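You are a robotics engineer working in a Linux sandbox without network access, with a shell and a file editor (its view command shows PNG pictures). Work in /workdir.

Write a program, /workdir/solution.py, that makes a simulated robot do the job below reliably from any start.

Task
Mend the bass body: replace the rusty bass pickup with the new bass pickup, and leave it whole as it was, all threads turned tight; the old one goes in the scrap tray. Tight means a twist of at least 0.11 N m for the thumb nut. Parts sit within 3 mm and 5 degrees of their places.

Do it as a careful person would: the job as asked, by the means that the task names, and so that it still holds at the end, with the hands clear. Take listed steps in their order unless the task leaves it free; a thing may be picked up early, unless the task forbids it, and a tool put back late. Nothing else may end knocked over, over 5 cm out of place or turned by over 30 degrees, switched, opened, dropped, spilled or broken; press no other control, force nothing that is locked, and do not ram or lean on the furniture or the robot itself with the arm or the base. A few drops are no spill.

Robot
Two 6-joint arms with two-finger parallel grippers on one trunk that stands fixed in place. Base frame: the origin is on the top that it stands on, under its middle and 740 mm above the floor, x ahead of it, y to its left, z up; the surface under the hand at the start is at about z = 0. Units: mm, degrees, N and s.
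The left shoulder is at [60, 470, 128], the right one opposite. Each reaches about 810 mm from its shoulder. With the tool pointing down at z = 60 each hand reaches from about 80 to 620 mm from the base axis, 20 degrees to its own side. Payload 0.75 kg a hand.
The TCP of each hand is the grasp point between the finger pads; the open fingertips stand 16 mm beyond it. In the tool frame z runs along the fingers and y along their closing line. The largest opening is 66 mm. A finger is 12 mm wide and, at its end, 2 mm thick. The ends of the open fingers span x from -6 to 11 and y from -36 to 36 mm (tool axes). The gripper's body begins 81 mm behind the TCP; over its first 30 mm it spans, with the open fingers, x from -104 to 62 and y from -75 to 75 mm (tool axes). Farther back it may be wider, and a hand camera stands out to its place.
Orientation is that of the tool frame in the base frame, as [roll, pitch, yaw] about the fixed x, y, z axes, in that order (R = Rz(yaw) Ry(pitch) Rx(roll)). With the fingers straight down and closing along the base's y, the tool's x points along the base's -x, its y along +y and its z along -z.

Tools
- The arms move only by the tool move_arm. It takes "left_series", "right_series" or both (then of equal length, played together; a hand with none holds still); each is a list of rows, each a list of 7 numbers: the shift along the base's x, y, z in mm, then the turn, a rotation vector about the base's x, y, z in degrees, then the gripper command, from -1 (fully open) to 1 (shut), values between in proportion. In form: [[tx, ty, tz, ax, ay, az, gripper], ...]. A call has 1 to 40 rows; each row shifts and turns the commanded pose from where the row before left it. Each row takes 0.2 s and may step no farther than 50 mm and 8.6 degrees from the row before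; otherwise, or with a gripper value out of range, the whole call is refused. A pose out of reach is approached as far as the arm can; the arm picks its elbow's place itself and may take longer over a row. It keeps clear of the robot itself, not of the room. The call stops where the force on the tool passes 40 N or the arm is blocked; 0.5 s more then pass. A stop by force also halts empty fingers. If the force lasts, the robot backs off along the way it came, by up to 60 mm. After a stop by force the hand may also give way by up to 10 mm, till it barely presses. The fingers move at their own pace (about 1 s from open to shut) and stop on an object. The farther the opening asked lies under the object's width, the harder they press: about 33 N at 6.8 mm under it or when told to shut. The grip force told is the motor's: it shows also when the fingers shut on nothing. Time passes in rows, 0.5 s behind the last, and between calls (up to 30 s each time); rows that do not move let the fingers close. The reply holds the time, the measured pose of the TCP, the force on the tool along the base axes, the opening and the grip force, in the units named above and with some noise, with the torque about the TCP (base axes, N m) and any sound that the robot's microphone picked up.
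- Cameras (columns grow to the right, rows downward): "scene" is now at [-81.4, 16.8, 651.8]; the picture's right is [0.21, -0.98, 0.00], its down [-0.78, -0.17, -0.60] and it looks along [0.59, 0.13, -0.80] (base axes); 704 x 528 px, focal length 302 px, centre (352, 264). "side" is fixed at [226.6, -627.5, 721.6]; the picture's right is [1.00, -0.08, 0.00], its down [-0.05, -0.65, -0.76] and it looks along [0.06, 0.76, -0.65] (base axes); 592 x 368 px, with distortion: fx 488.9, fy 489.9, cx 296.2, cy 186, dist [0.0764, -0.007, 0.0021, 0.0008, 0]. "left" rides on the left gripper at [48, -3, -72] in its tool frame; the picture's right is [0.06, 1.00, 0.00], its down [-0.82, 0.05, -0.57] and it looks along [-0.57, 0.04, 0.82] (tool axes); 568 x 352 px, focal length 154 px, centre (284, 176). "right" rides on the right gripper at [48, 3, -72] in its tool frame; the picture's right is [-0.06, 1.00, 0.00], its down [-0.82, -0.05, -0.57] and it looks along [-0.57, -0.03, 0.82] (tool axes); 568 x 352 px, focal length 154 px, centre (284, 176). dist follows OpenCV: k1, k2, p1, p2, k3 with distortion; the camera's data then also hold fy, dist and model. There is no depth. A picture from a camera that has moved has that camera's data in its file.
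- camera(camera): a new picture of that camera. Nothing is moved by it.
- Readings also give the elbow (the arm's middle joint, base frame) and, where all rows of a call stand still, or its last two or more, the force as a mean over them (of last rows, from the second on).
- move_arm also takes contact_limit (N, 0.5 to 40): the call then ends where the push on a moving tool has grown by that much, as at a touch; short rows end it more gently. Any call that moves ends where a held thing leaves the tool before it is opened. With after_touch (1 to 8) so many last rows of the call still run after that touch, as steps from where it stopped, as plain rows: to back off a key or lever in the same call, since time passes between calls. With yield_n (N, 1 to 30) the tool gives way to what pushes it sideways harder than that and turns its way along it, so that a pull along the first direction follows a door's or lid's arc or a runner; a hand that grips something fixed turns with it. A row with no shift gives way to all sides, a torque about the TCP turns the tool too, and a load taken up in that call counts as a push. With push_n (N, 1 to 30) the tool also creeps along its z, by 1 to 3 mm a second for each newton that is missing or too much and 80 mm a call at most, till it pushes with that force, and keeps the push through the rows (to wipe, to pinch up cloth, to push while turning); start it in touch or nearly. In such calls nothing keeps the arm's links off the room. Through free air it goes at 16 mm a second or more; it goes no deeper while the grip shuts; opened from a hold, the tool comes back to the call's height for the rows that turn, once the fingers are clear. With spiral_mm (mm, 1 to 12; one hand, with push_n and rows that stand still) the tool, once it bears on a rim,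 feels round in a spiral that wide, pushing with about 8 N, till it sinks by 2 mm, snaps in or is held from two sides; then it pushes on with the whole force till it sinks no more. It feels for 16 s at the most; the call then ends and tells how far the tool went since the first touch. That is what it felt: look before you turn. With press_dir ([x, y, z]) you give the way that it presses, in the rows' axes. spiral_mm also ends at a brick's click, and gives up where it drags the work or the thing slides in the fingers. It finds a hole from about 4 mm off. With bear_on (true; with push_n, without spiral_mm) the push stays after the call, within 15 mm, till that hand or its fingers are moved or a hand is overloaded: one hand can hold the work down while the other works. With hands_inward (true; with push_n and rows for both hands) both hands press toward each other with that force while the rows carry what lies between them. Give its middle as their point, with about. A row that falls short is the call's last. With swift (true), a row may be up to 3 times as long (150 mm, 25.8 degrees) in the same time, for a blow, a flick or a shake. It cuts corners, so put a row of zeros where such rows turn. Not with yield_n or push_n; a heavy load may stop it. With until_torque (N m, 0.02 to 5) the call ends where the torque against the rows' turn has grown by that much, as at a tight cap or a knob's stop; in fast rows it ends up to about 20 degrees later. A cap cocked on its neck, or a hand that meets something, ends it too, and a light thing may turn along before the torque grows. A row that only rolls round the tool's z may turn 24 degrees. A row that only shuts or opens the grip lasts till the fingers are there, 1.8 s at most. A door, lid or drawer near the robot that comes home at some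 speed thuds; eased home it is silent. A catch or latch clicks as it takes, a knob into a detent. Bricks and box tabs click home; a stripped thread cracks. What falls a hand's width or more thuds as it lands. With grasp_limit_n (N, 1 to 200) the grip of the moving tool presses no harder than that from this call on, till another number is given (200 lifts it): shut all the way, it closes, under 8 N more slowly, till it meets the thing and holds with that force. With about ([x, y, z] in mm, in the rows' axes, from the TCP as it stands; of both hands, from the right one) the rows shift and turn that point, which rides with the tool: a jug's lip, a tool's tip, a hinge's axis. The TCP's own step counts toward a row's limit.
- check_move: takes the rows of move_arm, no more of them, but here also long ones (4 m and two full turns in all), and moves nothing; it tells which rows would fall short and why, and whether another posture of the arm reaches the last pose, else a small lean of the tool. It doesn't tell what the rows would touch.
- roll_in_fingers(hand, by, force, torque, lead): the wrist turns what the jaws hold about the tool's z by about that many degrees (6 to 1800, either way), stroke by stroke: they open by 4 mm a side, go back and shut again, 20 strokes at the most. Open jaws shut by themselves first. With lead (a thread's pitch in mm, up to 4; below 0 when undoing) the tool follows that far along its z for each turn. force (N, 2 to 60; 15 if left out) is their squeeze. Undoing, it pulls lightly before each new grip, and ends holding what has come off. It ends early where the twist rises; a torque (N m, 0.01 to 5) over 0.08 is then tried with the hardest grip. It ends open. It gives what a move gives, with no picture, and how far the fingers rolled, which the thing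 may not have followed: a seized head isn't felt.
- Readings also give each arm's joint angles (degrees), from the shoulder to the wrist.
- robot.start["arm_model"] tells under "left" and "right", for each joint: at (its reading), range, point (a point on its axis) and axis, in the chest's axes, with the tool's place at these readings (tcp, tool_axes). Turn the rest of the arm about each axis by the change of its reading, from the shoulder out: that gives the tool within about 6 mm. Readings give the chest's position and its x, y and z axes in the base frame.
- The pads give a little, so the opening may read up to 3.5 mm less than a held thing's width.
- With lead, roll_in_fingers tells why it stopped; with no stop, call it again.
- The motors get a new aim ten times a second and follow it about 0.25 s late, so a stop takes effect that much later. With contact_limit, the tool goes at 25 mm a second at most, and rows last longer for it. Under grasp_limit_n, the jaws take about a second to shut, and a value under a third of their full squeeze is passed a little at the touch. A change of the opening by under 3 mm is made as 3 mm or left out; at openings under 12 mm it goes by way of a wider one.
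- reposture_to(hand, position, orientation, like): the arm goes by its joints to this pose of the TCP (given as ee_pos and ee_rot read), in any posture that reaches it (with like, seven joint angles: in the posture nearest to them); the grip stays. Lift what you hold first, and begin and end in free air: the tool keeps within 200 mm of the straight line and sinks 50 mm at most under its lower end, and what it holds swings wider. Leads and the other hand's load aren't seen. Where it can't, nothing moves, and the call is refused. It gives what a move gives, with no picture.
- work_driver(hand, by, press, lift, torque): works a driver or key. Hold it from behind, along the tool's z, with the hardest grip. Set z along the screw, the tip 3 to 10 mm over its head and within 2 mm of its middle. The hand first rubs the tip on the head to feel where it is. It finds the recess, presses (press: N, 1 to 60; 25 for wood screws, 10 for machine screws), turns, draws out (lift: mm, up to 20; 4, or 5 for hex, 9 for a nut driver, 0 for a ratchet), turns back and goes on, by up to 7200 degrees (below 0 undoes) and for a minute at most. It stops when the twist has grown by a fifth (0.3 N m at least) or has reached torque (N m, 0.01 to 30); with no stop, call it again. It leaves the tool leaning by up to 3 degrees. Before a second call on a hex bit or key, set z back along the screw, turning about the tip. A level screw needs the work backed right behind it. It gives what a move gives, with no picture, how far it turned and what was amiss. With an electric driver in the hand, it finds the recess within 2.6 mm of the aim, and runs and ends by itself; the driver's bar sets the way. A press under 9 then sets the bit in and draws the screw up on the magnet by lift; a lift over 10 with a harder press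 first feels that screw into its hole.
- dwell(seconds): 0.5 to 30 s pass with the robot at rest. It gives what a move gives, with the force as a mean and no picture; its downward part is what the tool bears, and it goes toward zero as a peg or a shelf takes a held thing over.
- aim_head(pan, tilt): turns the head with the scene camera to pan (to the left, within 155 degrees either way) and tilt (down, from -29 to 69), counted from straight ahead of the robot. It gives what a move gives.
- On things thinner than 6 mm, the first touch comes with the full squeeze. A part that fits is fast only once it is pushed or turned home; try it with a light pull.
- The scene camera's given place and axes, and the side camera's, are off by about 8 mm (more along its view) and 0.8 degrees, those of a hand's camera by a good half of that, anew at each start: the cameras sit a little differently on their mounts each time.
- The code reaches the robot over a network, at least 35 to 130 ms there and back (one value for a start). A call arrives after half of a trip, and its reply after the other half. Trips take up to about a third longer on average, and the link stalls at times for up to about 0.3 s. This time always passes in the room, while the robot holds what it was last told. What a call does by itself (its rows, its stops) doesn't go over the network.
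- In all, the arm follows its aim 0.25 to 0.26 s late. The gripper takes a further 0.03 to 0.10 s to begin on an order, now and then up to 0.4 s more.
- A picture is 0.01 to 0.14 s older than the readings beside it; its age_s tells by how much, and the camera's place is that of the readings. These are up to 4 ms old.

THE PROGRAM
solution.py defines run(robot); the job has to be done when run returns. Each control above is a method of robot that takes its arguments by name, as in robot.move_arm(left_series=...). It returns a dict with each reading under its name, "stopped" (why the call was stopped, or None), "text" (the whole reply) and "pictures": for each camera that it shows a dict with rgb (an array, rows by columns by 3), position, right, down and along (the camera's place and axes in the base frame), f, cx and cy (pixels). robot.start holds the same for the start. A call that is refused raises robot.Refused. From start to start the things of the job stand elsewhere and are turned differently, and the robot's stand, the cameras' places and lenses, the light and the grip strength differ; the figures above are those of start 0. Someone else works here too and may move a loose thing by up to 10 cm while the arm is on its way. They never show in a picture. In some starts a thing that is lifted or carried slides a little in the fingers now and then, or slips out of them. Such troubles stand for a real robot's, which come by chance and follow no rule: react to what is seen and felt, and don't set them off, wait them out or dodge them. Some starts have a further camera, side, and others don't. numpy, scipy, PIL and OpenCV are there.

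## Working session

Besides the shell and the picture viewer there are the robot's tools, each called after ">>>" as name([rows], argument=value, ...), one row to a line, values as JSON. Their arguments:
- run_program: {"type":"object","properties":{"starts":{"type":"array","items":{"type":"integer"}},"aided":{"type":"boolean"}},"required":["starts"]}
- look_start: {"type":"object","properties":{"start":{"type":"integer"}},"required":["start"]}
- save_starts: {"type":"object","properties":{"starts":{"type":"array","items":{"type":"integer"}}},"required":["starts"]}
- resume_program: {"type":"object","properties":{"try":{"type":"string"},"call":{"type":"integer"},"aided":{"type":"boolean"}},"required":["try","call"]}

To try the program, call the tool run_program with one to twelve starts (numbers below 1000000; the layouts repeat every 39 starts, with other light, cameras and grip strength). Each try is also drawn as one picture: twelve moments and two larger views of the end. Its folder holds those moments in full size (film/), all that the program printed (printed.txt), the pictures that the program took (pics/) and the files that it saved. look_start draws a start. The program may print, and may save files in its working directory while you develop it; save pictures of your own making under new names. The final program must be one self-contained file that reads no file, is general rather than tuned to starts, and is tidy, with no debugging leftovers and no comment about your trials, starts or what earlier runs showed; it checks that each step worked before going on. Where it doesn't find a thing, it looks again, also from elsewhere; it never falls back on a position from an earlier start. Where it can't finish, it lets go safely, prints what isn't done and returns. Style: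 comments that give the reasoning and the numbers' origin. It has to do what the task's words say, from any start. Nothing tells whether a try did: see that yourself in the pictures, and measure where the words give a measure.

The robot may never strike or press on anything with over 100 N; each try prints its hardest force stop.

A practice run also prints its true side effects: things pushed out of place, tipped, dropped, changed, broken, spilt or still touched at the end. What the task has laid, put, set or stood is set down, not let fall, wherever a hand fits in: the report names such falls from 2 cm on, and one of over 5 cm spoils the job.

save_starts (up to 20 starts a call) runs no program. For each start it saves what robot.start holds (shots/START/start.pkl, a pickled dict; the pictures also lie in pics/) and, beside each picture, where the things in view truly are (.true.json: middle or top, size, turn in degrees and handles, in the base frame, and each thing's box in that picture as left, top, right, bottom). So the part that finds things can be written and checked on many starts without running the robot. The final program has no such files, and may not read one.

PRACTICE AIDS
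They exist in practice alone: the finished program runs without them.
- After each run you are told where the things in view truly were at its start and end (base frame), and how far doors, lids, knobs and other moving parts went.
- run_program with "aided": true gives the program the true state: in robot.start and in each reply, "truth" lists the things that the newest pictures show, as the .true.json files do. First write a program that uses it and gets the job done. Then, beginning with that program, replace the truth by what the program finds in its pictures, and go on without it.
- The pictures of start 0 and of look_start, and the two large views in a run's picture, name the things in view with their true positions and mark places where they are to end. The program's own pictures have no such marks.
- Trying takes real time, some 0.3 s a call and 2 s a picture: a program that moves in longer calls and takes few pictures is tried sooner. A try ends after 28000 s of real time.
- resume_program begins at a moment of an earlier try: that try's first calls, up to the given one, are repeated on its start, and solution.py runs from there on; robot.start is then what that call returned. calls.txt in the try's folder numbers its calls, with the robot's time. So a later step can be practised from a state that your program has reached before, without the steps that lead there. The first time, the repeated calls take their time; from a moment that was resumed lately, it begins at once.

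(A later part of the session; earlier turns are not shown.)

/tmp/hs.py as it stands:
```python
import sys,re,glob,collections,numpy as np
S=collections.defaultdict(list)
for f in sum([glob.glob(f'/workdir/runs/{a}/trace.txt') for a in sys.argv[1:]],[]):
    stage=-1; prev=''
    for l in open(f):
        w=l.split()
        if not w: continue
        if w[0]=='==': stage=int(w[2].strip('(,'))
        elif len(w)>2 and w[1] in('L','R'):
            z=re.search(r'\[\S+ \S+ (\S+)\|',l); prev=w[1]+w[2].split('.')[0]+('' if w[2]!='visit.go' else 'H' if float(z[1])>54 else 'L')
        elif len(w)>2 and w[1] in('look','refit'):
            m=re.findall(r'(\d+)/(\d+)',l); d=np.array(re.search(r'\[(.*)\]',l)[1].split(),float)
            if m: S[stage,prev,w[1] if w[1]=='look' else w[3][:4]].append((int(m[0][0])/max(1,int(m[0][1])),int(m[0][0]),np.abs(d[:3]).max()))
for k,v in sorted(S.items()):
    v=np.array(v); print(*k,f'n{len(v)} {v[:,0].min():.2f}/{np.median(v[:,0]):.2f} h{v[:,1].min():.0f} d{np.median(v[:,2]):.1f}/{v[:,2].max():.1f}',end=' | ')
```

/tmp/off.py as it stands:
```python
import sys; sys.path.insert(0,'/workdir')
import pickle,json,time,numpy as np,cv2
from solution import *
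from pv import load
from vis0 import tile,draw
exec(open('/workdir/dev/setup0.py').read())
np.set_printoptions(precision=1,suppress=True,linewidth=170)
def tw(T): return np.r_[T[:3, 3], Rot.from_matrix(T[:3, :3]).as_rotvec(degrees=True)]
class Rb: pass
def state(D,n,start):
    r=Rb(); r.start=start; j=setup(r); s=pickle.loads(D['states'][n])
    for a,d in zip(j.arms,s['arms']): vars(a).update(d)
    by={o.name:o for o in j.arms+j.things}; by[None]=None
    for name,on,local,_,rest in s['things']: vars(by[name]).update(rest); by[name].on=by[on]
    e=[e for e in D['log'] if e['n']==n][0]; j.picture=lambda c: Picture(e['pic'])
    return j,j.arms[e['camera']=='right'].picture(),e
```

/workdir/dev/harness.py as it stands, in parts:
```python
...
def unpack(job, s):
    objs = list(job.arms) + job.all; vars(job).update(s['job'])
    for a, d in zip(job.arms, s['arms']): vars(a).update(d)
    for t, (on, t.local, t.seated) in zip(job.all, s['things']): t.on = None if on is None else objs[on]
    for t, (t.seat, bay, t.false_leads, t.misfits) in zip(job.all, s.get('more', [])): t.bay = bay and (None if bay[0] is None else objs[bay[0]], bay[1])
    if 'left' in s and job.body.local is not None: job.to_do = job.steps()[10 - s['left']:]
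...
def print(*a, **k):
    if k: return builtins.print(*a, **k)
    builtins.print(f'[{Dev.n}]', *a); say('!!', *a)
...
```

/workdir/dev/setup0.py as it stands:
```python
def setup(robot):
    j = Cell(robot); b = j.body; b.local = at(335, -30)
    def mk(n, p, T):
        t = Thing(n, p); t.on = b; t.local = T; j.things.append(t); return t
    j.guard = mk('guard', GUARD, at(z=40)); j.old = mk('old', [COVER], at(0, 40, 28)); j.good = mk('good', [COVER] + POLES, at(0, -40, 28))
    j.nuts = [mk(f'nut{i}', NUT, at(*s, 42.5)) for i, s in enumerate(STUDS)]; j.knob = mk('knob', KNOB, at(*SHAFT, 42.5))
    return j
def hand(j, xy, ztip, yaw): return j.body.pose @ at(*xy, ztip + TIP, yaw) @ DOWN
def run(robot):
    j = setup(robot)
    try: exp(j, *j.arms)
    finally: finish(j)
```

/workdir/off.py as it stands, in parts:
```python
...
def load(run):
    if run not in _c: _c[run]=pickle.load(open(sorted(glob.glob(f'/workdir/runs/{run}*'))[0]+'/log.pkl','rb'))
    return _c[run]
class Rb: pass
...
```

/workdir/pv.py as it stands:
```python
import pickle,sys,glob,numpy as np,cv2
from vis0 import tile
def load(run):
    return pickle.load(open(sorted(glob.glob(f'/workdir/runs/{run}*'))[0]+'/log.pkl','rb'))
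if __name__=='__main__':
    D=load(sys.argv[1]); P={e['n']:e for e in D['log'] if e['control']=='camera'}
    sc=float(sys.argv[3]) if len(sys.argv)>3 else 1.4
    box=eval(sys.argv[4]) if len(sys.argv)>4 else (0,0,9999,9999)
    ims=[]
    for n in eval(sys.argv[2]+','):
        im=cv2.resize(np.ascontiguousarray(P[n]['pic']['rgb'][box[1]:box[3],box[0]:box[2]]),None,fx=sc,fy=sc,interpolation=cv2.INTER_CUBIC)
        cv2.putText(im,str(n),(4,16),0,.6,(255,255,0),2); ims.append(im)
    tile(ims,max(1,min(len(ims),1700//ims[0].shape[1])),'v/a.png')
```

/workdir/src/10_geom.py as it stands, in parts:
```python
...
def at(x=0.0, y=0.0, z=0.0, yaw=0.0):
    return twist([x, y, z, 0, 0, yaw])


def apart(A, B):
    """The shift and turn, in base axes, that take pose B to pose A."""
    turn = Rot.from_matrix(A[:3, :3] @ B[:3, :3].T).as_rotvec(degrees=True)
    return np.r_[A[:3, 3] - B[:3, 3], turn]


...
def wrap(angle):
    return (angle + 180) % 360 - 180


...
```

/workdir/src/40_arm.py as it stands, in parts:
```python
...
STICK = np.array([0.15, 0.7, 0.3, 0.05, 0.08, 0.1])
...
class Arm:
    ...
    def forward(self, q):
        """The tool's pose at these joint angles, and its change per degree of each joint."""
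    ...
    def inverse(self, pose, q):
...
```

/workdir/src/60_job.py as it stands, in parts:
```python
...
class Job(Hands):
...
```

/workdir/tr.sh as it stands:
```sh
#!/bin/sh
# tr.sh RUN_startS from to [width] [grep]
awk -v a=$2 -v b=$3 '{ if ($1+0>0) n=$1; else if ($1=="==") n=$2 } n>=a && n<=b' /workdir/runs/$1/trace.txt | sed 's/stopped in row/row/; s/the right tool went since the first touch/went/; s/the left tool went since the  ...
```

```bash
cd /workdir && cat > aimd.py <<'E'
from off import *
import builtins
np.set_printoptions(precision=1,suppress=True,linewidth=200)
run,name,a0,a1=sys.argv[1],sys.argv[2],int(sys.argv[3]),int(sys.argv[4])
D=load(run); r=Rb(); r.start=D['start']; j=Job(r); ai=name=='right'
for e in D['log']:
    if e['control']!='move_arm' or name+'_series' not in e['a'] or e['n'] not in D['states'] or not a0<=e['n']<=a1: continue
    unpack(j,pickle.loads(D['states'][e['n']])); a=j.arms[ai]
    builtins.print(e['n'],'q',a.q.round(),'aim-read',apart(a.aim,a.read),'sag',a.sag,'R' if 'reach' in e['r']['text'] else '')
E
python3 aimd.py 028_start4 left 350 358; python3 aimd.py 028_start4 left 507 528; grep "^546 " runs/028_start4/trace.txt
```

```text
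350 q [59. 39. 61.  1. 78. 59.] aim-read [ 2.9 -3.   1.1 -0.4 -0.3  0.2] sag [-0.1 -0.6 -1.6 -0.1  0.   0.2] 
351 q [59. 39. 61.  1. 78. 59.] aim-read [ 2.9 -3.7  1.1 -0.5 -0.4  0.2] sag [-0.1 -0.6 -1.6 -0.1  0.   0.2] 
352 q [59. 40. 61.  1. 79. 59.] aim-read [ 2.8 -2.8  0.4 -0.4 -0.4  0.3] sag [-0.1 -0.6 -1.6 -0.1  0.   0.2] 
353 q [59. 40. 62.  1. 77. 59.] aim-read [ 4.8 -6.1 14.3 -1.8 -1.2  0.2] sag [-0.1 -0.6 -1.6 -0.1  0.   0.2] 
354 q [59. 39. 63.  1. 76. 59.] aim-read [ 3.  -3.2  1.1 -0.1 -0.   0.1] sag [-0.1 -0.6 -1.6 -0.1  0.   0.2] 
355 q [59. 39. 63.  1. 76. 59.] aim-read [ 2.9 -3.1  1.1 -0.  -0.   0.1] sag [-0.1 -0.6 -1.6 -0.1  0.   0.2] 
356 q [59. 39. 62.  1. 79. 60.] aim-read [ 9.8 -8.5 34.5 -3.7 -2.5 -0.3] sag [-0.4 -1.3 -2.7 -0.2  0.5 -0.6] 
358 q [59. 39. 62.  1. 79. 60.] aim-read [ 9.3 -8.5 31.7 -3.4 -2.3 -0.3] sag [-0.4 -1.3 -2.7 -0.2  0.5 -0.6] 
509 q [44. 33. 65.  2. 82. 44.] aim-read [ 8.5 -9.7 17.  -2.1 -1.4 -0.7] sag [-0.4 -0.1 -3.5  0.3  0.9 -0.9] 
511 q [46. 32. 73.  2. 75. 46.] aim-read [ 8.9 -8.7 28.2 -3.1 -2.4 -0.4] sag [-0.4 -0.5 -3.3  0.4  0.7 -0.8] 
513 q [46. 32. 75.  2. 72. 46.] aim-read [ 9.5 -8.5 23.8 -2.5 -2.5 -0.5] sag [-0.3 -0.5 -3.1  0.2  0.5 -0.8] 
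515 q [46. 32. 75.  1. 72. 47.] aim-read [ 8.4 -8.7 18.2 -2.2 -1.7 -0.5] sag [-0.3 -0.5 -3.   0.3  0.5 -0.8] 
516 q [46. 32. 75.  1. 72. 47.] aim-read [ 7.9 -8.3 18.3 -2.1 -1.6 -0.5] sag [-0.3 -0.5 -3.   0.3  0.5 -0.8] 
517 q [46. 32. 75.  1. 72. 47.] aim-read [ 8.1 -8.3 18.3 -2.1 -1.6 -0.5] sag [-0.3 -0.5 -3.   0.3  0.5 -0.8] 
518 q [46. 31. 73.  1. 75. 47.] aim-read [  9.8 -10.1  31.6  -3.5  -2.9  -0.6] sag [-0.3 -0.8 -2.9  0.3  0.4 -0.8] 
519 q [51. 40. 58.  1. 81. 51.] aim-read [ 9.4 -9.  18.8 -2.3 -1.5 -0.4] sag [-0.4 -0.5 -3.5  0.3  0.8 -0.8] 
520 q [ 50.  39.  61.   3.  78. 161.] aim-read [ 9.6 -6.7 27.8 -0.2 -2.2  0.1] sag [-0.4 -0.5 -3.5  0.3  0.8 -0.8] 
522 q [ 50.  39.  61.   4.  77. 159.] aim-read [ 9.8 -7.1 26.5 -0.2 -2.   0. ] sag [-0.1 -0.2 -4.  -0.6  2.5 -0.1] 
524 q [ 50.  39.  62.   3.  76. 160.] aim-read [ 8.4 -6.7 28.3 -0.1 -2.3 -0. ] sag [ 0.   0.1 -4.  -1.1  3.2  0.2] 
525 q [ 50.  38.  63.   3.  75. 161.] aim-read [ 6.9 -4.9 27.2  0.7 -2.  -0.3] sag [ 0.2  0.2 -4.  -1.6  3.9  0.4] 
526 q [ 50.  39.  61.   2.  79. 161.] aim-read [ 8.5 -7.6 16.1  0.8 -1.7 -0.3] sag [ 0.3  0.7 -4.  -1.7  4.   0.5] 
527 q [ 50.  39.  62.   2.  78. 161.] aim-read [ 8.  -7.3 18.2  0.2 -1.9 -0.3] sag [ 0.3  0.9 -4.  -1.6  3.7  0.4] 
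528 q [ 50.  38.  63.   2.  77. 161.] aim-read [ 7.4 -7.6 16.3  0.4 -1.6 -0.3] sag [ 0.3  1.2 -4.  -1.6  3.6  0.5] 
546 L let_go.jaws [66.2 87.9 43.1|-6.1 3.0 147.7] F[2 -1 2] M-0.02 g32.5 left hand out of reach, approached as far as the arm can: row 1 (row 1: the arm can't take that pose from this posture; short by 0.0 mm and 3.0 degrees)
```

```bash
cd /workdir && cat > sagfit.py <<'E'
from off import *
import builtins,re
np.set_printoptions(precision=2,suppress=True,linewidth=200)
def data(run,name):
    D=load(run); r=Rb(); r.start=D['start']; j=Job(r); ai=name=='right'; rows=[]; qp=None; side=np.zeros(6)
    tr={int(l.split()[0]):l.split()[2] for l in open(f'runs/{run}/trace.txt') if re.match(r'\d+ [LR] ',l)}
    for e in D['log']:
        if e['control']!='move_arm' or name+'_series' not in e['a'] or e['n'] not in D['states']: continue
        if 'commanded' in e['r']['text'] or 'push_n' in e['a']: break
        s=pickle.loads(D['states'][e['n']]); s.pop('left',None); unpack(j,s); a=j.arms[ai]
        qa=a.inverse(a.aim,a.q); T,J=a.forward(a.q)
        dq=wrap(a.q-qp) if qp is not None else np.zeros(6); qp=a.q
        free=tr[e['n']].split('.')[-1] in('go',)
        com=T@at(x=-20,z=-90); Jc=J.copy(); Jc[:3]+=np.radians(np.cross(J[3:].T,com[:3,3]-T[:3,3])).T
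        m={'new pickup':1,'rusty pickup':1,'pickguard':.5}.get(a.load.name if a.load else '',0)
        if free: rows.append(np.r_[wrap(qa-a.q),dq,np.degrees(Jc[2])/1000,m,a.side,e['n']])
    return np.array(rows)
if __name__=='__main__':
  for run in ['028_start4','028_start11','028_start25','027_start2','027_start5']:
    for name in ('left','right'):
        R=data(run,name); out=[]
        for k in (0,1,2,4):
            ok=np.abs(R[:,6+k])>0.5; y=R[ok,k]; s=np.sign(R[ok,6+k]); g=R[ok,12+k]; m=R[ok,18]
            if ok.sum()<6: out.append('-'); continue
            A=np.c_[np.ones(len(y)),s,g-g.mean(),m*g]; c=np.linalg.lstsq(A,y,rcond=None)[0]
            out.append(f'j{k} n{ok.sum()} {c} sd {(y-STICK[k]*s).std():.2f}>{(y-A@c).std():.2f}')
        builtins.print(run[4:],name[0],' | '.join(out[1:]))
E
python3 sagfit.py
```

```text
start4 l j1 n41 [-0.42  0.84  4.38 -0.23] sd 0.69>0.50 | j2 n61 [ 0.04  0.15 20.83  1.36] sd 0.91>0.81 | j4 n59 [ -0.9    0.15 -20.37  -7.45] sd 0.64>0.57
start4 r j1 n35 [0.   0.82 2.93 0.39] sd 0.33>0.23 | j2 n37 [ 0.28  0.28 -0.04 -2.26] sd 0.42>0.40 | j4 n40 [-1.6   0.05 -6.6  35.86] sd 0.33>0.29
start11 l j1 n51 [-0.79  0.74  4.58  0.01] sd 0.75>0.54 | j2 n75 [ 0.24  0.28 21.04  1.24] sd 0.91>0.84 | j4 n77 [ -0.69   0.11 -15.4    1.13] sd 0.49>0.43
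start11 r j1 n36 [-0.04  0.76  4.03 -1.07] sd 0.42>0.32 | j2 n45 [ 0.6   0.11  1.18 -0.25] sd 0.62>0.59 | j4 n46 [-1.87  0.06 -7.11 26.42] sd 0.40>0.37
start25 l j1 n60 [-0.99  0.7   3.83  1.17] sd 0.56>0.38 | j2 n72 [ 0.39  0.25 -6.5  -1.79] sd 0.59>0.55 | j4 n76 [-0.73  0.07  6.8  37.99] sd 0.39>0.36
start25 r j1 n36 [-1.15  0.82  5.04  0.76] sd 0.61>0.32 | j2 n36 [ 0.94  0.12  3.05 -0.15] sd 0.67>0.65 | j4 n39 [ -1.31   0.08 -14.33   6.43] sd 0.52>0.40
start2 l j1 n29 [-0.95  0.66  4.65  0.9 ] sd 0.64>0.29 | j2 n49 [ 1.3   0.24 -0.14 -0.4 ] sd 0.75>0.75 | j4 n49 [ -1.5    0.16 -14.79   1.69] sd 0.50>0.44
start2 r j1 n34 [ 0.3   0.69  1.57 -3.15] sd 0.37>0.28 | j2 n37 [-0.49  0.19 11.5   2.22] sd 0.74>0.63 | j4 n38 [ -1.24   0.08 -20.46  -7.37] sd 0.66>0.47
start5 l j1 n36 [-0.61  0.7   5.35 -0.51] sd 0.56>0.23 | j2 n46 [0.1  0.24 9.77 2.65] sd 0.60>0.50 | j4 n47 [ -0.82   0.16 -15.7   -4.46] sd 0.47>0.38
start5 r j1 n37 [ 0.47  0.71  0.36 -2.87] sd 0.35>0.26 | j2 n42 [-0.13  0.32  6.68  4.47] sd 0.67>0.56 | j4 n42 [ -1.52   0.2  -11.44 -58.69] sd 0.73>0.63
```

```bash
cd /workdir && cat > /tmp/s2.py <<'E'
import sys; sys.path.insert(0,'/workdir')
from sagfit import *
run='028_start11'; D=load(run); R=data(run,'left'); r=Rb(); r.start=D['start']; j=Job(r)
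for row in R[:75]:
    n=int(row[-1]); s=pickle.loads(D['states'][n]); s.pop('left',None); unpack(j,s); a=j.left
    if n<60 or n>135: builtins.print(n,'q',a.q[[1,2,4,5]].round(),'dq',row[[7,8,10]].round(1),'res',row[[1,2,4]].round(1),'sum',round(row[1]+row[2]+row[4],1),'side',row[[20,21]])
E
python3 /tmp/s2.py | sed 's/  */ /g'
```

```text
1 q [-17. 113. 84. 45.] dq [0. 0. 0.] res [-0.7 1.1 -1.5] sum -1.1 side [-1. 1.]
5 q [ 46. 34. 101. 57.] dq [ 63.3 -79.5 16.3] res [ 0.7 -2. 0.3] sum -0.9 side [ 1. -1.]
7 q [24. 81. 76. 60.] dq [-22.4 47.6 -24.9] res [-1.4 0.4 -0.9] sum -1.9 side [-1. 1.]
9 q [24. 83. 73. 60.] dq [ 0.5 1.2 -2.4] res [ 0.1 0.3 -0.7] sum -0.2 side [1. 1.]
11 q [26. 85. 70. 60.] dq [ 1.1 2.5 -3.4] res [ 0.4 0.1 -0.8] sum -0.3 side [1. 1.]
25 q [24. 83. 73. 60.] dq [-0.8 -1.8 2.7] res [-1.3 -0.5 -0.6] sum -2.3 side [-1. -1.]
28 q [16. 96. 69. 53.] dq [-8.6 12.8 -4.3] res [-1.1 0.4 -1.1] sum -1.7 side [-1. 1.]
30 q [16. 99. 63. 53.] dq [ 0.8 3.2 -5.3] res [ 0.3 0.3 -0.7] sum -0.2 side [1. 1.]
36 q [17. 97. 68. 53.] dq [-1.7 -2.2 4.2] res [-1.3 -0.2 -1. ] sum -2.4 side [-1. -1.]
37 q [15. 95. 71. 53.] dq [-1.5 -2. 3.5] res [-1.1 -0.3 -1. ] sum -2.3 side [-1. -1.]
38 q [ 41. 52. 88. -162.] dq [ 26. -42.4 16.5] res [-0.5 0.4 -1.3] sum -1.4 side [ 1. -1.]
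40 q [ 41. 56. 84. -162.] dq [ 0. 3.5 -3.6] res [-1.8 0.8 -1.5] sum -2.5 side [-1. 1.]
42 q [ 41. 58. 81. -162.] dq [ 0.2 2.4 -3.4] res [-0.2 0.5 -0.9] sum -0.6 side [1. 1.]
50 q [ 40. 57. 82. 162.] dq [-0.6 -1.5 2.2] res [-1.7 -0.5 -0.5] sum -2.7 side [-1. -1.]
52 q [ 40. 56. 84. -162.] dq [0.2 0.3 0.5] res [-0.1 0.3 -0.5] sum -0.3 side [1. 1.]
54 q [ 41. 57. 82. -162.] dq [ 0.9 1.3 -1.8] res [-0.3 0.8 -1.2] sum -0.7 side [1. 1.]
139 q [33. 72. 77. -4.] dq [-0.8 -1.4 2.5] res [-1.6 -1.1 -0. ] sum -2.7 side [-1. -1.]
140 q [31. 69. 81. -4.] dq [-1.4 -3. 4.3] res [-1.5 -1.2 0.2] sum -2.5 side [-1. -1.]
141 q [-19. 114. 84. 41.] dq [-50.5 45.4 2.7] res [-0.2 -0.2 -0. ] sum -0.4 side [-1. 1.]
267 q [ 49. 26. 106. 53.] dq [ 68.5 -88.4 22. ] res [-0.2 -0.3 -0.5] sum -1.0 side [ 1. -1.]
270 q [-23. 135. 68. 68.] dq [-72.9 109.6 -38. ] res [-0.3 0.1 -0.8] sum -1.0 side [-1. 1.]
272 q [38. 59. 84. 55.] dq [ 61.3 -75.9 15.9] res [ 0.8 -2.8 1.2] sum -0.8 side [ 1. -1.]
274 q [39. 59. 83. 54.] dq [ 1.7 -0.9 -0.4] res [ 0.5 -1.9 0.1] sum -1.3 side [ 1. -1.]
276 q [40. 61. 80. 54.] dq [ 0.5 2.3 -3.6] res [ 0.5 -1.2 0.3] sum -0.4 side [1. 1.]
279 q [39. 54. 88. 54.] dq [-0.7 -7.1 8.5] res [-1.8 -1.5 0.3] sum -2.9 side [-1. -1.]
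280 q [39. 54. 89. 54.] dq [-0.5 -0. 0.6] res [-1.6 -0.8 -0.3] sum -2.7 side [-1. 1.]
281 q [-23. 134. 68. 70.] dq [-62.2 80.3 -20.8] res [-0.3 0.5 -0.8] sum -0.6 side [-1. 1.]
283 q [-16. 145. 50. 70.] dq [ 7.1 10.6 -18. ] res [ 0.9 -0.1 -1. ] sum -0.2 side [1. 1.]
286 q [-18. 143. 55. 70.] dq [-3.5 -2.1 5. ] res [-0.3 -0.7 -0.5] sum -1.5 side [-1. -1.]
287 q [-23. 138. 65. 70.] dq [-5.5 -5. 10. ] res [ 0. -0.6 -0.7] sum -1.2 side [-1. -1.]
288 q [-22. 135. 67. 67.] dq [ 1.4 -2.7 2.3] res [ 0.8 -0.6 -0.5] sum -0.4 side [ 1. -1.]
290 q [ 52. 21. 108. 53.] dq [ 74.1 -113.7 40.3] res [-1.4 1.6 -1.3] sum -1.1 side [ 1. -1.]
293 q [-23. 135. 67. 56.] dq [-75.3 114.1 -40.7] res [-0.2 0.2 -0.6] sum -0.7 side [-1. 1.]
295 q [-17. 115. 83. 40.] dq [ 5.4 -20.6 16.5] res [ 0.3 -0.5 -0.3] sum -0.5 side [ 1. -1.]
298 q [35. 60. 86. 22.] dq [ 52.6 -54.3 2.3] res [-0.2 -0.1 -0.8] sum -1.1 side [ 1. -1.]
300 q [35. 74. 72. 86.] dq [ -0.6 13.3 -13.9] res [-2.2 0.9 -0.8] sum -2.1 side [-1. 1.]
302 q [36. 75. 70. 86.] dq [ 1.1 1. -1.4] res [-0.3 0.3 -0.4] sum -0.4 side [1. 1.]
306 q [31. 67. 82. 86.] dq [-4.3 -7.3 11.3] res [-2.6 0.2 -0.5] sum -3.0 side [-1. -1.]
307 q [31. 67. 82. 86.] dq [-0.3 -0.2 0.2] res [-2.6 0.3 -0.7] sum -3.0 side [-1. -1.]
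308 q [37. 56. 87. 54.] dq [ 5.8 -11. 4.8] res [-0.3 -0.5 -0.5] sum -1.3 side [ 1. -1.]
310 q [38. 60. 81. 54.] dq [ 1. 4. -5.2] res [-0.1 -0. -0.6] sum -0.8 side [1. 1.]
320 q [39. 59. 83. 54.] dq [-0.6 -2.5 3.3] res [-2.2 0.2 -0.9] sum -2.9 side [-1. -1.]
322 q [39. 56. 86. 54.] dq [-0.5 -3.3 3.7] res [-2.3 0.1 -0.5] sum -2.7 side [-1. -1.]
323 q [-18. 114. 83. 40.] dq [-56.7 57.9 -3.1] res [-1.5 0.8 -0. ] sum -0.8 side [-1. 1.]
459 q [33. 64. 84. 41.] dq [ 50.9 -50. 0.7] res [ 0.1 -1.2 0.5] sum -0.6 side [ 1. -1.]
461 q [33. 72. 77. 41.] dq [-0.4 7.7 -7.1] res [-2.4 1.1 -0.9] sum -2.3 side [-1. 1.]
463 q [33. 73. 74. 41.] dq [ 0.3 1.8 -2.8] res [-0.7 1. -0.7] sum -0.4 side [1. 1.]
467 q [32. 71. 77. 41.] dq [-0.7 -2.5 3.5] res [-2.4 0.7 -0.9] sum -2.6 side [-1. -1.]
468 q [41. 57. 83. 45.] dq [ 8.4 -14.7 5.8] res [-1.2 0.8 -0.4] sum -0.8 side [ 1. -1.]
471 q [ 41. 57. 83. 162.] dq [-0.1 0.9 -0.4] res [-3. 1.7 -1.4] sum -2.8 side [-1. 1.]
482 q [ 41. 55. 85. -162.] dq [-0.3 -2.7 2.8] res [-3.1 1.3 -1.1] sum -2.9 side [-1. -1.]
484 q [ 40. 56. 84. 162.] dq [ 0. 0.4 -0.1] res [-2.9 2. -1.4] sum -2.3 side [-1. 1.]
486 q [ 41. 59. 81. 162.] dq [ 0.4 2.9 -3. ] res [-1.2 1.3 -1.1] sum -1.1 side [1. 1.]
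494 q [ 40. 57. 84. -162.] dq [-0.6 -1.9 2.6] res [-2.8 0.8 -1. ] sum -3.0 side [-1. -1.]
496 q [ 40. 57. 84. 162.] dq [ 0.3 0.5 -0.5] res [-1.2 1.3 -1. ] sum -0.9 side [1. 1.]
498 q [ 40. 58. 81. 162.] dq [ 0.5 1.7 -2.4] res [-1. 1.5 -1.2] sum -0.7 side [1. 1.]
506 q [ 40. 57. 83. -162.] dq [-0.2 -2.4 2.8] res [-3.1 1.2 -1.1] sum -2.9 side [-1. -1.]
```

```bash
cd /workdir && ./tr.sh 028_start7 326 412 140 | grep -v "take\.\|   look\|cand" ; grep -h -B1 "^== .*(7\|^== .*(6" runs/028_start{11,25,4}/trace.txt | grep refit; python3 /tmp/hs.py '028*'
```

```text
326 R bring.go *[-230.9 -130.8 77.7|-0.1 -0.1 -0.6] F[1 0 -3] g11.2 
327 R bring.go *[-108.8 -0.1 70.9|0.2 0.2 -0.1] F[-3 -5 -2] g11.2 
328   refit pickguard [0.2 0.4 -0.4 0.6 -0.5 -0.3] 144/153 
329 R bring.go *[-108.7 2.5 76.0|0.1 0.3 -0.4] F[1 2 -2] g11.2 
330 R bring.go *[-0.1 -0.9 73.4|0.2 0.3 -0.4] F[-1 -0 -0] g11.2 
331 R fit_in.go *[0.6 -0.7 60.6|0.1 0.1 -0.3] F[4 6 -2] g11.2 
332   refit pickguard [0.0 0.1 -0.1 0.1 -0.1 -0.1] 147/152 
333 R fit_in.settle *[-0.2 0.3 59.0|-0.2 -0.3 0.2] F[-1 -1 -3] g11.2 
334 R fit_in.dip *[-1.8 -0.5 52.7|0.4 0.5 -0.1] F[-3 -3 -1] g11.2 
335 R fit_in.bear *[-1.6 -0.3 51.2|0.6 0.6 -0.4] F[-0 -1 3] g11.2 
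336 R fit_in.bear *[-1.6 -0.2 51.1|0.6 0.6 -0.4] F[-1 0 4] g11.2 
337 R fit_in.feel *[1.3 -0.2 42.1|1.2 1.2 -0.5] F[-13 -10 7] M-0.14 g11.2 went: [2.5, 0.7, -0.6]
338 R guard_on.bear *[1.3 -0.2 42.3|1.5 1.4 -0.5] F[-13 -11 18] g11.2 
339 R let_go.jaws [66.0 -2.8 44.4|1.7 2.0 89.9] F[3 2 2] g27.0 
340 R rise.go [72.8 -8.7 58.4|2.0 2.5 89.6] F[-7 -6 -3] g27.9 
341   refit pickguard [0.5 0.7 6.1 0.8 -3.3 0.5] 132/143 
!! the pickguard doesn't sit in its place; trying again
342 R back_off.jaws [79.4 -10.0 60.6|1.0 1.2 89.3] F[0 -2 -1] g37.8 
343 R rise.go [83.5 -9.7 85.8|0.3 0.5 88.8] F[-3 -3 -1] g37.8 
344 R travel.go [17.4 -2.9 87.6|0.9 -0.3 -1.1] F[4 7 2] g26.7 
345   refit pickguard [-0.6 1.7 0.5 0.0 -0.1 0.7] 120/126 
345   refit pickguard [0.4 -1.1 -5.7 -0.7 3.2 -0.7] 120/126 
346 R travel.go [68.0 -4.9 79.9|-0.5 0.6 89.4] F[-4 -5 -2] g26.7 
347   refit pickguard [0.0 0.6 -0.3 0.1 0.1 0.2] 175/177 
349   refit pickguard [0.1 -0.1 -0.1] 161/162 
351   refit pickguard [0.1 -0.3 -0.1 0.1 0.0 0.0] 131/133 
354 R bring.go *[-1.8 0.0 73.7|0.4 0.3 0.1] F[-0 -1 -3] g11.2 
355 R bring.go *[-1.7 0.9 75.0|0.3 0.1 0.1] F[4 5 -1] g11.2 
356 R bring.go *[-109.3 -2.3 76.8|-0.1 -0.2 0.3] F[3 6 -1] g11.2 
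357   refit pickguard [0.1 0.4 0.0 0.0 -0.1 0.0] 149/160 
358 R bring.go *[-0.3 0.4 79.0|-0.2 -0.1 -0.6] F[-5 -6 -3] g11.2 
359 R fit_in.go *[1.3 1.7 64.8|-0.4 -0.4 0.0] F[-0 0 1] g11.2 
360   refit pickguard [0.0 0.1 -0.1 0.0 0.0 -0.1] 157/160 
361 R fit_in.settle *[1.0 1.5 64.4|-0.3 -0.3 -0.1] F[0 0 -0] g11.2 
362 R fit_in.settle *[1.2 1.3 64.4|-0.3 -0.3 -0.1] F[2 1 0] g11.2 
363 R fit_in.settle *[0.5 0.6 61.0|-0.2 -0.2 0.0] F[2 3 0] g11.2 
364 R fit_in.dip *[-1.1 -1.3 51.6|0.5 0.7 -0.3] F[-1 -1 1] g11.2 
365 R fit_in.bear *[-1.4 -0.3 44.4|0.5 0.7 -0.5] F[3 6 2] g11.2 
366 R fit_in.bear *[-1.5 -0.3 41.7|0.5 0.7 -0.5] F[-2 -3 4] g11.2 
367 R guard_on.bear *[-1.5 -0.3 41.7|0.5 0.7 -0.5] F[-2 -4 7] g11.2 
368 R let_go.jaws [62.4 -2.9 44.0|1.1 1.4 89.8] F[-2 -1 6] g27.0 
369 R rise.go [61.3 -4.1 58.6|1.6 1.9 89.8] F[0 1 -3] g27.3 
370   refit pickguard [0.7 -0.1 0.2 0.1 0.0 0.0] 142/147 
== 370 (7, nut_on
371 R rise.go [60.7 -5.1 83.1|1.2 1.3 90.6] F[-0 -1 -1] g33.2 
372 R travel.go [110.4 -136.0 95.8|0.2 -0.7 -0.5] F[6 4 0] g33.2 
373   refit thumb nut [-0.6 0.1 0.1] 27/40 
373   refit thumb nut [] 10/40 FAILED
373   refit thumb nut [-0.7 0.8 0.1] 27/40 
375   refit thumb nut [0.1 0.0 -0.2] 40/40 
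377   refit thumb nut [0.0 0.1 -0.1] 33/40 
384 R bring.go *[89.2 -135.5 56.6|0.4 0.2 0.0] F[0 -1 -2] g17.7 
385 R bring.go *[-72.4 -84.0 61.4|-0.2 -0.5 0.3] F[2 4 -2] g17.7 
386 R wind.roll *[-70.2 -81.4 61.3|-1.6 -1.2 -142.0] F[3 4 -1] g17.7 
387   refit thumb nut [-0.4 -0.2 0.3] 19/25 
388 R fit_in.go *[-71.4 -79.1 59.0|-1.4 -0.9 -142.1] F[-1 -1 0] g17.7 
389   refit thumb nut [] 23/25 
390 R fit_in.settle *[-72.0 -79.0 55.0|-1.0 -0.6 -141.9] F[-2 -3 -0] g17.7 
391 R fit_in.settle *[-71.0 -76.5 55.4|-0.9 -1.5 -141.8] F[0 -0 -1] g17.7 
392 R fit_in.dip *[-69.7 -75.7 50.3|-0.9 -1.3 -142.2] F[-1 -2 5] g17.7 
393 R fit_in.bear *[-69.4 -75.5 50.1|-0.9 -1.4 -142.1] F[0 1 11] g17.4 
394 R fit_in.feel *[-73.4 -62.5 43.9|-0.9 -1.1 -142.2] F[0 -1 1] g16.7 went: [-4.2, 13.1, -6.2] | SANK!
395 R start_thread.bear *[-73.2 -62.1 43.7|-1.0 -1.2 -142.1] F[-2 -2 11] g16.7 
396 R wind.roll *[-65.8 -66.4 41.5|-1.2 -0.9 -103.7] F[1 -3 9] g16.7 
397 R comes_up.bear *[-66.7 -64.6 42.2|-1.1 -1.2 -103.6] F[-0 1 -3] g16.7 
398 R comes_up.bear *[-66.1 -62.8 44.0|-1.3 -1.5 -103.7] F[1 1 -2] g16.7 
399 R comes_up.bear *[-65.4 -61.3 45.9|-1.5 -1.8 -103.7] F[1 0 -2] g16.7 
400 R comes_up.bear *[-64.9 -60.2 47.6|-1.5 -2.1 -103.7] F[1 1 -3] g16.7 
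!! the thumb nut didn't go in; trying again
401 R rise.go *[-65.3 -61.3 74.2|-1.6 -2.1 -103.9] F[-1 -0 -4] g16.7 
402 R bring.go *[-70.9 -75.2 79.7|0.0 0.0 -103.9] F[2 4 -1] g16.7 
403 R wind.roll *[-69.9 -79.1 80.3|0.1 0.4 -141.4] F[2 3 -1] g16.4 
404   refit thumb nut [] 12/22 FAILED
405 R fit_in.go *[-71.1 -76.0 59.6|-0.3 -0.2 -141.0] F[0 0 0] g16.4 
406   refit thumb nut [-0.7 -0.4 1.0] 13/22 
407 R fit_in.settle *[-71.4 -76.7 58.1|-0.1 -0.5 -141.4] F[1 2 -0] g16.4 
408 R fit_in.settle *[-70.9 -75.7 57.0|-0.3 -0.9 -141.2] F[2 2 1] g16.4 
409 R fit_in.settle *[-71.9 -75.5 55.9|-0.6 -0.7 -141.3] F[1 2 0] g16.4 
410 R fit_in.settle *[-69.9 -77.0 55.7|-0.5 -0.8 -141.3] F[-1 0 0] g16.4 
411 R fit_in.settle *[-71.9 -76.5 55.5|-0.5 -0.7 -141.2] F[1 2 0] g16.4 
412 R fit_in.dip *[-72.9 -77.2 51.2|0.1 -0.1 -141.3] F[-3 -5 12] g16.4 
321   refit new pickup [0.7 1.0 -2.1 0.0 -1.5 0.0] 99/102 
345   refit pickguard [1.4 0.2 0.1 0.0 0.0 0.0] 162/165 
340   refit new pickup [0.8 0.1 -1.8 -1.0 -1.1 0.1] 91/102 
361   refit pickguard [0.5 1.1 -0.4 0.3 0.3 0.3] 148/149 
382   refit new pickup [-0.7 -0.1 -0.4 -1.7 0.3 -0.6] 76/104 
404   refit pickguard [1.1 -0.6 0.1 0.2 0.1 -0.1] 187/187 
-1 Ltravel look n4 0.78/0.81 h382 d7.8/12.2 | -1 Rtravel look n4 0.74/0.78 h351 d10.5/15.7 | 0 Lbring knob n4 0.47/0.63 h14 d0.4/1.1 | 0 Lbring look n4 0.91/0.91 h200 d1.1/2.1 | 0 Ltake look n8 0.83/0.86 h340 d0.2/0.4 | 0 Ltravel look n4 0.84/0.86 h376 d1.2/3.2 | 0 Rpull_knob look n4 0.73/0.78 h233 d0.5/0.6 | 0 Rtravel look n4 0.74/0.78 h273 d2.0/2.9 | 1 Lbring look n4 0.93/0.96 h144 d0.6/0.8 | 1 Lbring nut n4 1.00/1.00 h22 d0.6/0.8 | 1 Ltake look n56 0.80/0.87 h318 d0.2/1.9 | 1 Ltravel look n4 0.87/0.88 h434 d0.7/1.8 | 2 Rbring look n4 0.67/0.75 h76 d0.7/1.7 | 2 Rbring nut n4 1.00/1.00 h22 d0.6/1.2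 | 2 Rtake look n56 0.80/0.89 h177 d0.2/0.8 | 2 Rtravel look n4 0.88/0.93 h259 d1.4/2.2 | 3 Rtake look n8 0.85/0.91 h241 d0.2/0.4 | 3 Rtravel look n4 0.90/0.94 h322 d1.2/1.7 | 4 Lbring tray n4 0.88/0.90 h44 d1.6/3.2 | 4 Ltake look n8 0.80/0.85 h163 d0.3/0.5 | 4 Ltravel look n4 0.85/0.89 h212 d2.0/2.2 | 4 Ltravel tray n20 0.45/0.88 h30 d1.0/3.2 | 5 Lbring look n6 0.94/0.96 h154 d0.3/0.6 | 5 Lbring pick n6 0.74/0.85 h83 d0.9/2.8 | 5 Lfit_in look n6 0.91/0.92 h127 d0.2/0.5 | 5 Lfit_in pick n6 0.71/0.81 h79 d0.2/0.4 | 5 Lrise look n6 0.88/0.92 h126 d0.2/0.5 | 5 Lrise pick n6 0.73/0.88 h76 d2.1/2.3 | 5 Ltake look n4 0.86/0.88 h125 d0.2/0.3 | 5 Ltake pick n15 0.76/0.91 h78 d0.5/1.5 | 5 Ltravel look n2 0.92/0.93 h242 d0.2/0.3 | 5 Ltravel pick n11 0.28/0.89 h35 d1.3/9.6 | 6 Rbring [0.1 n3 0.91/0.93 h134 d0.4/0.6 | 6 Rbring [0.2 n2 0.94/0.96 h144 d0.5/0.5 | 6 Rbring look n5 0.82/0.84 h103 d1.4/1.6 | 6 Rfit_in [0.0 n4 0.97/0.98 h147 d0.1/0.1 | 6 Rfit_in [0.1 n1 0.97/0.97 h128 d6.7/6.7 | 6 Rfit_in look n5 0.42/0.50 h51 d0.0/1.5 | 6 Rrise [0.5 n2 0.92/0.96 h132 d3.6/6.1 | 6 Rrise [0.7 n1 0.97/0.97 h142 d0.7/0.7 | 6 Rrise [1.1 n1 1.00/1.00 h187 d1.1/1.1 | 6 Rrise [1.4 n1 0.98/0.98 h162 d1.4/1.4 | 6 Rrise look n5 0.70/0.84 h127 d1.2/2.1 | 6 Rtake [0.1 n2 0.98/0.99 h131 d0.2/0.3 | 6 Rtake look n2 0.82/0.83 h128 d0.2/0.3 | 6 Rtravel [-0. n1 0.95/0.95 h120 d1.7/1.7 | 6 Rtravel [0.0 n1 0.99/0.99 h175 d0.6/0.6 | 6 Rtravel [0.4 n1 0.95/0.95 h120 d5.7/5.7 | 6 Rtravel look n2 0.84/0.90 h152 d0.5/0.6 | 7 Rfit_in look n5 0.74/0.82 h109 d0.5/0.7 | 7 Rfit_in nut n5 0.59/0.92 h13 d0.2/1.0 | 7 Rtake look n56 0.60/0.78 h99 d0.5/1.9 | 7 Rtake nut n8 0.82/0.96 h33 d0.2/0.5 | 7 Rtravel look n4 0.73/0.80 h177 d2.0/3.0 | 7 Rtravel nut n12 0.15/0.70 h3 d0.4/1.9 | 7 Rwind look n5 0.78/0.80 h112 d1.1/4.5 |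 7 Rwind nut n5 0.55/0.79 h12 d0.8/1.2 | 8 Lfit_in look n4 0.75/0.82 h199 d0.2/0.2 | 8 Lfit_in nut n4 0.73/0.91 h16 d0.1/0.3 | 8 Ltake look n73 0.15/0.76 h37 d0.3/2.9 | 8 Ltake nut n8 0.80/0.97 h32 d0.2/0.6 | 8 Ltravel look n7 0.66/0.79 h180 d1.3/8.5 | 8 Ltravel nut n10 0.23/0.94 h9 d0.3/0.6 | 8 Lwind look n4 0.81/0.81 h211 d0.8/1.6 | 8 Lwind nut n4 0.73/0.91 h16 d0.8/1.5 | 9 Lbring knob n3 0.80/0.83 h24 d0.7/0.8 | 9 Lbring look n3 0.78/0.82 h291 d0.7/1.3 | 9 Lfit_in knob n3 0.70/0.87 h21 d0.1/0.3 | 9 Lfit_in look n3 0.78/0.84 h291 d0.3/0.4 | 9 Lpress_knob look n1 0.81/0.81 h282 d0.2/0.2 | 9 Ltake knob n7 0.60/0.70 h36 d0.6/0.7 | 9 Ltake look n7 0.75/0.82 h183 d0.3/1.7 | 9 Ltravel knob n12 0.00/0.71 h0 d0.3/2.5 | 9 Ltravel look n3 0.78/0.82 h299 d0.9/1.6 | 
```

```bash
cd /workdir; wc -l src/*; cat build.sh
```

```text
  187 src/10_geom.py
  113 src/20_parts.py
  171 src/30_vision.py
  258 src/40_arm.py
  190 src/50_cell.py
  563 src/60_job.py
 1482 total
#!/bin/sh
cd /workdir; if [ $# -gt 0 ]; then cat src/*.py dev/harness.py "$@" > solution.py; else cat src/*.py > solution.py; fi; python3 -m py_compile solution.py
```

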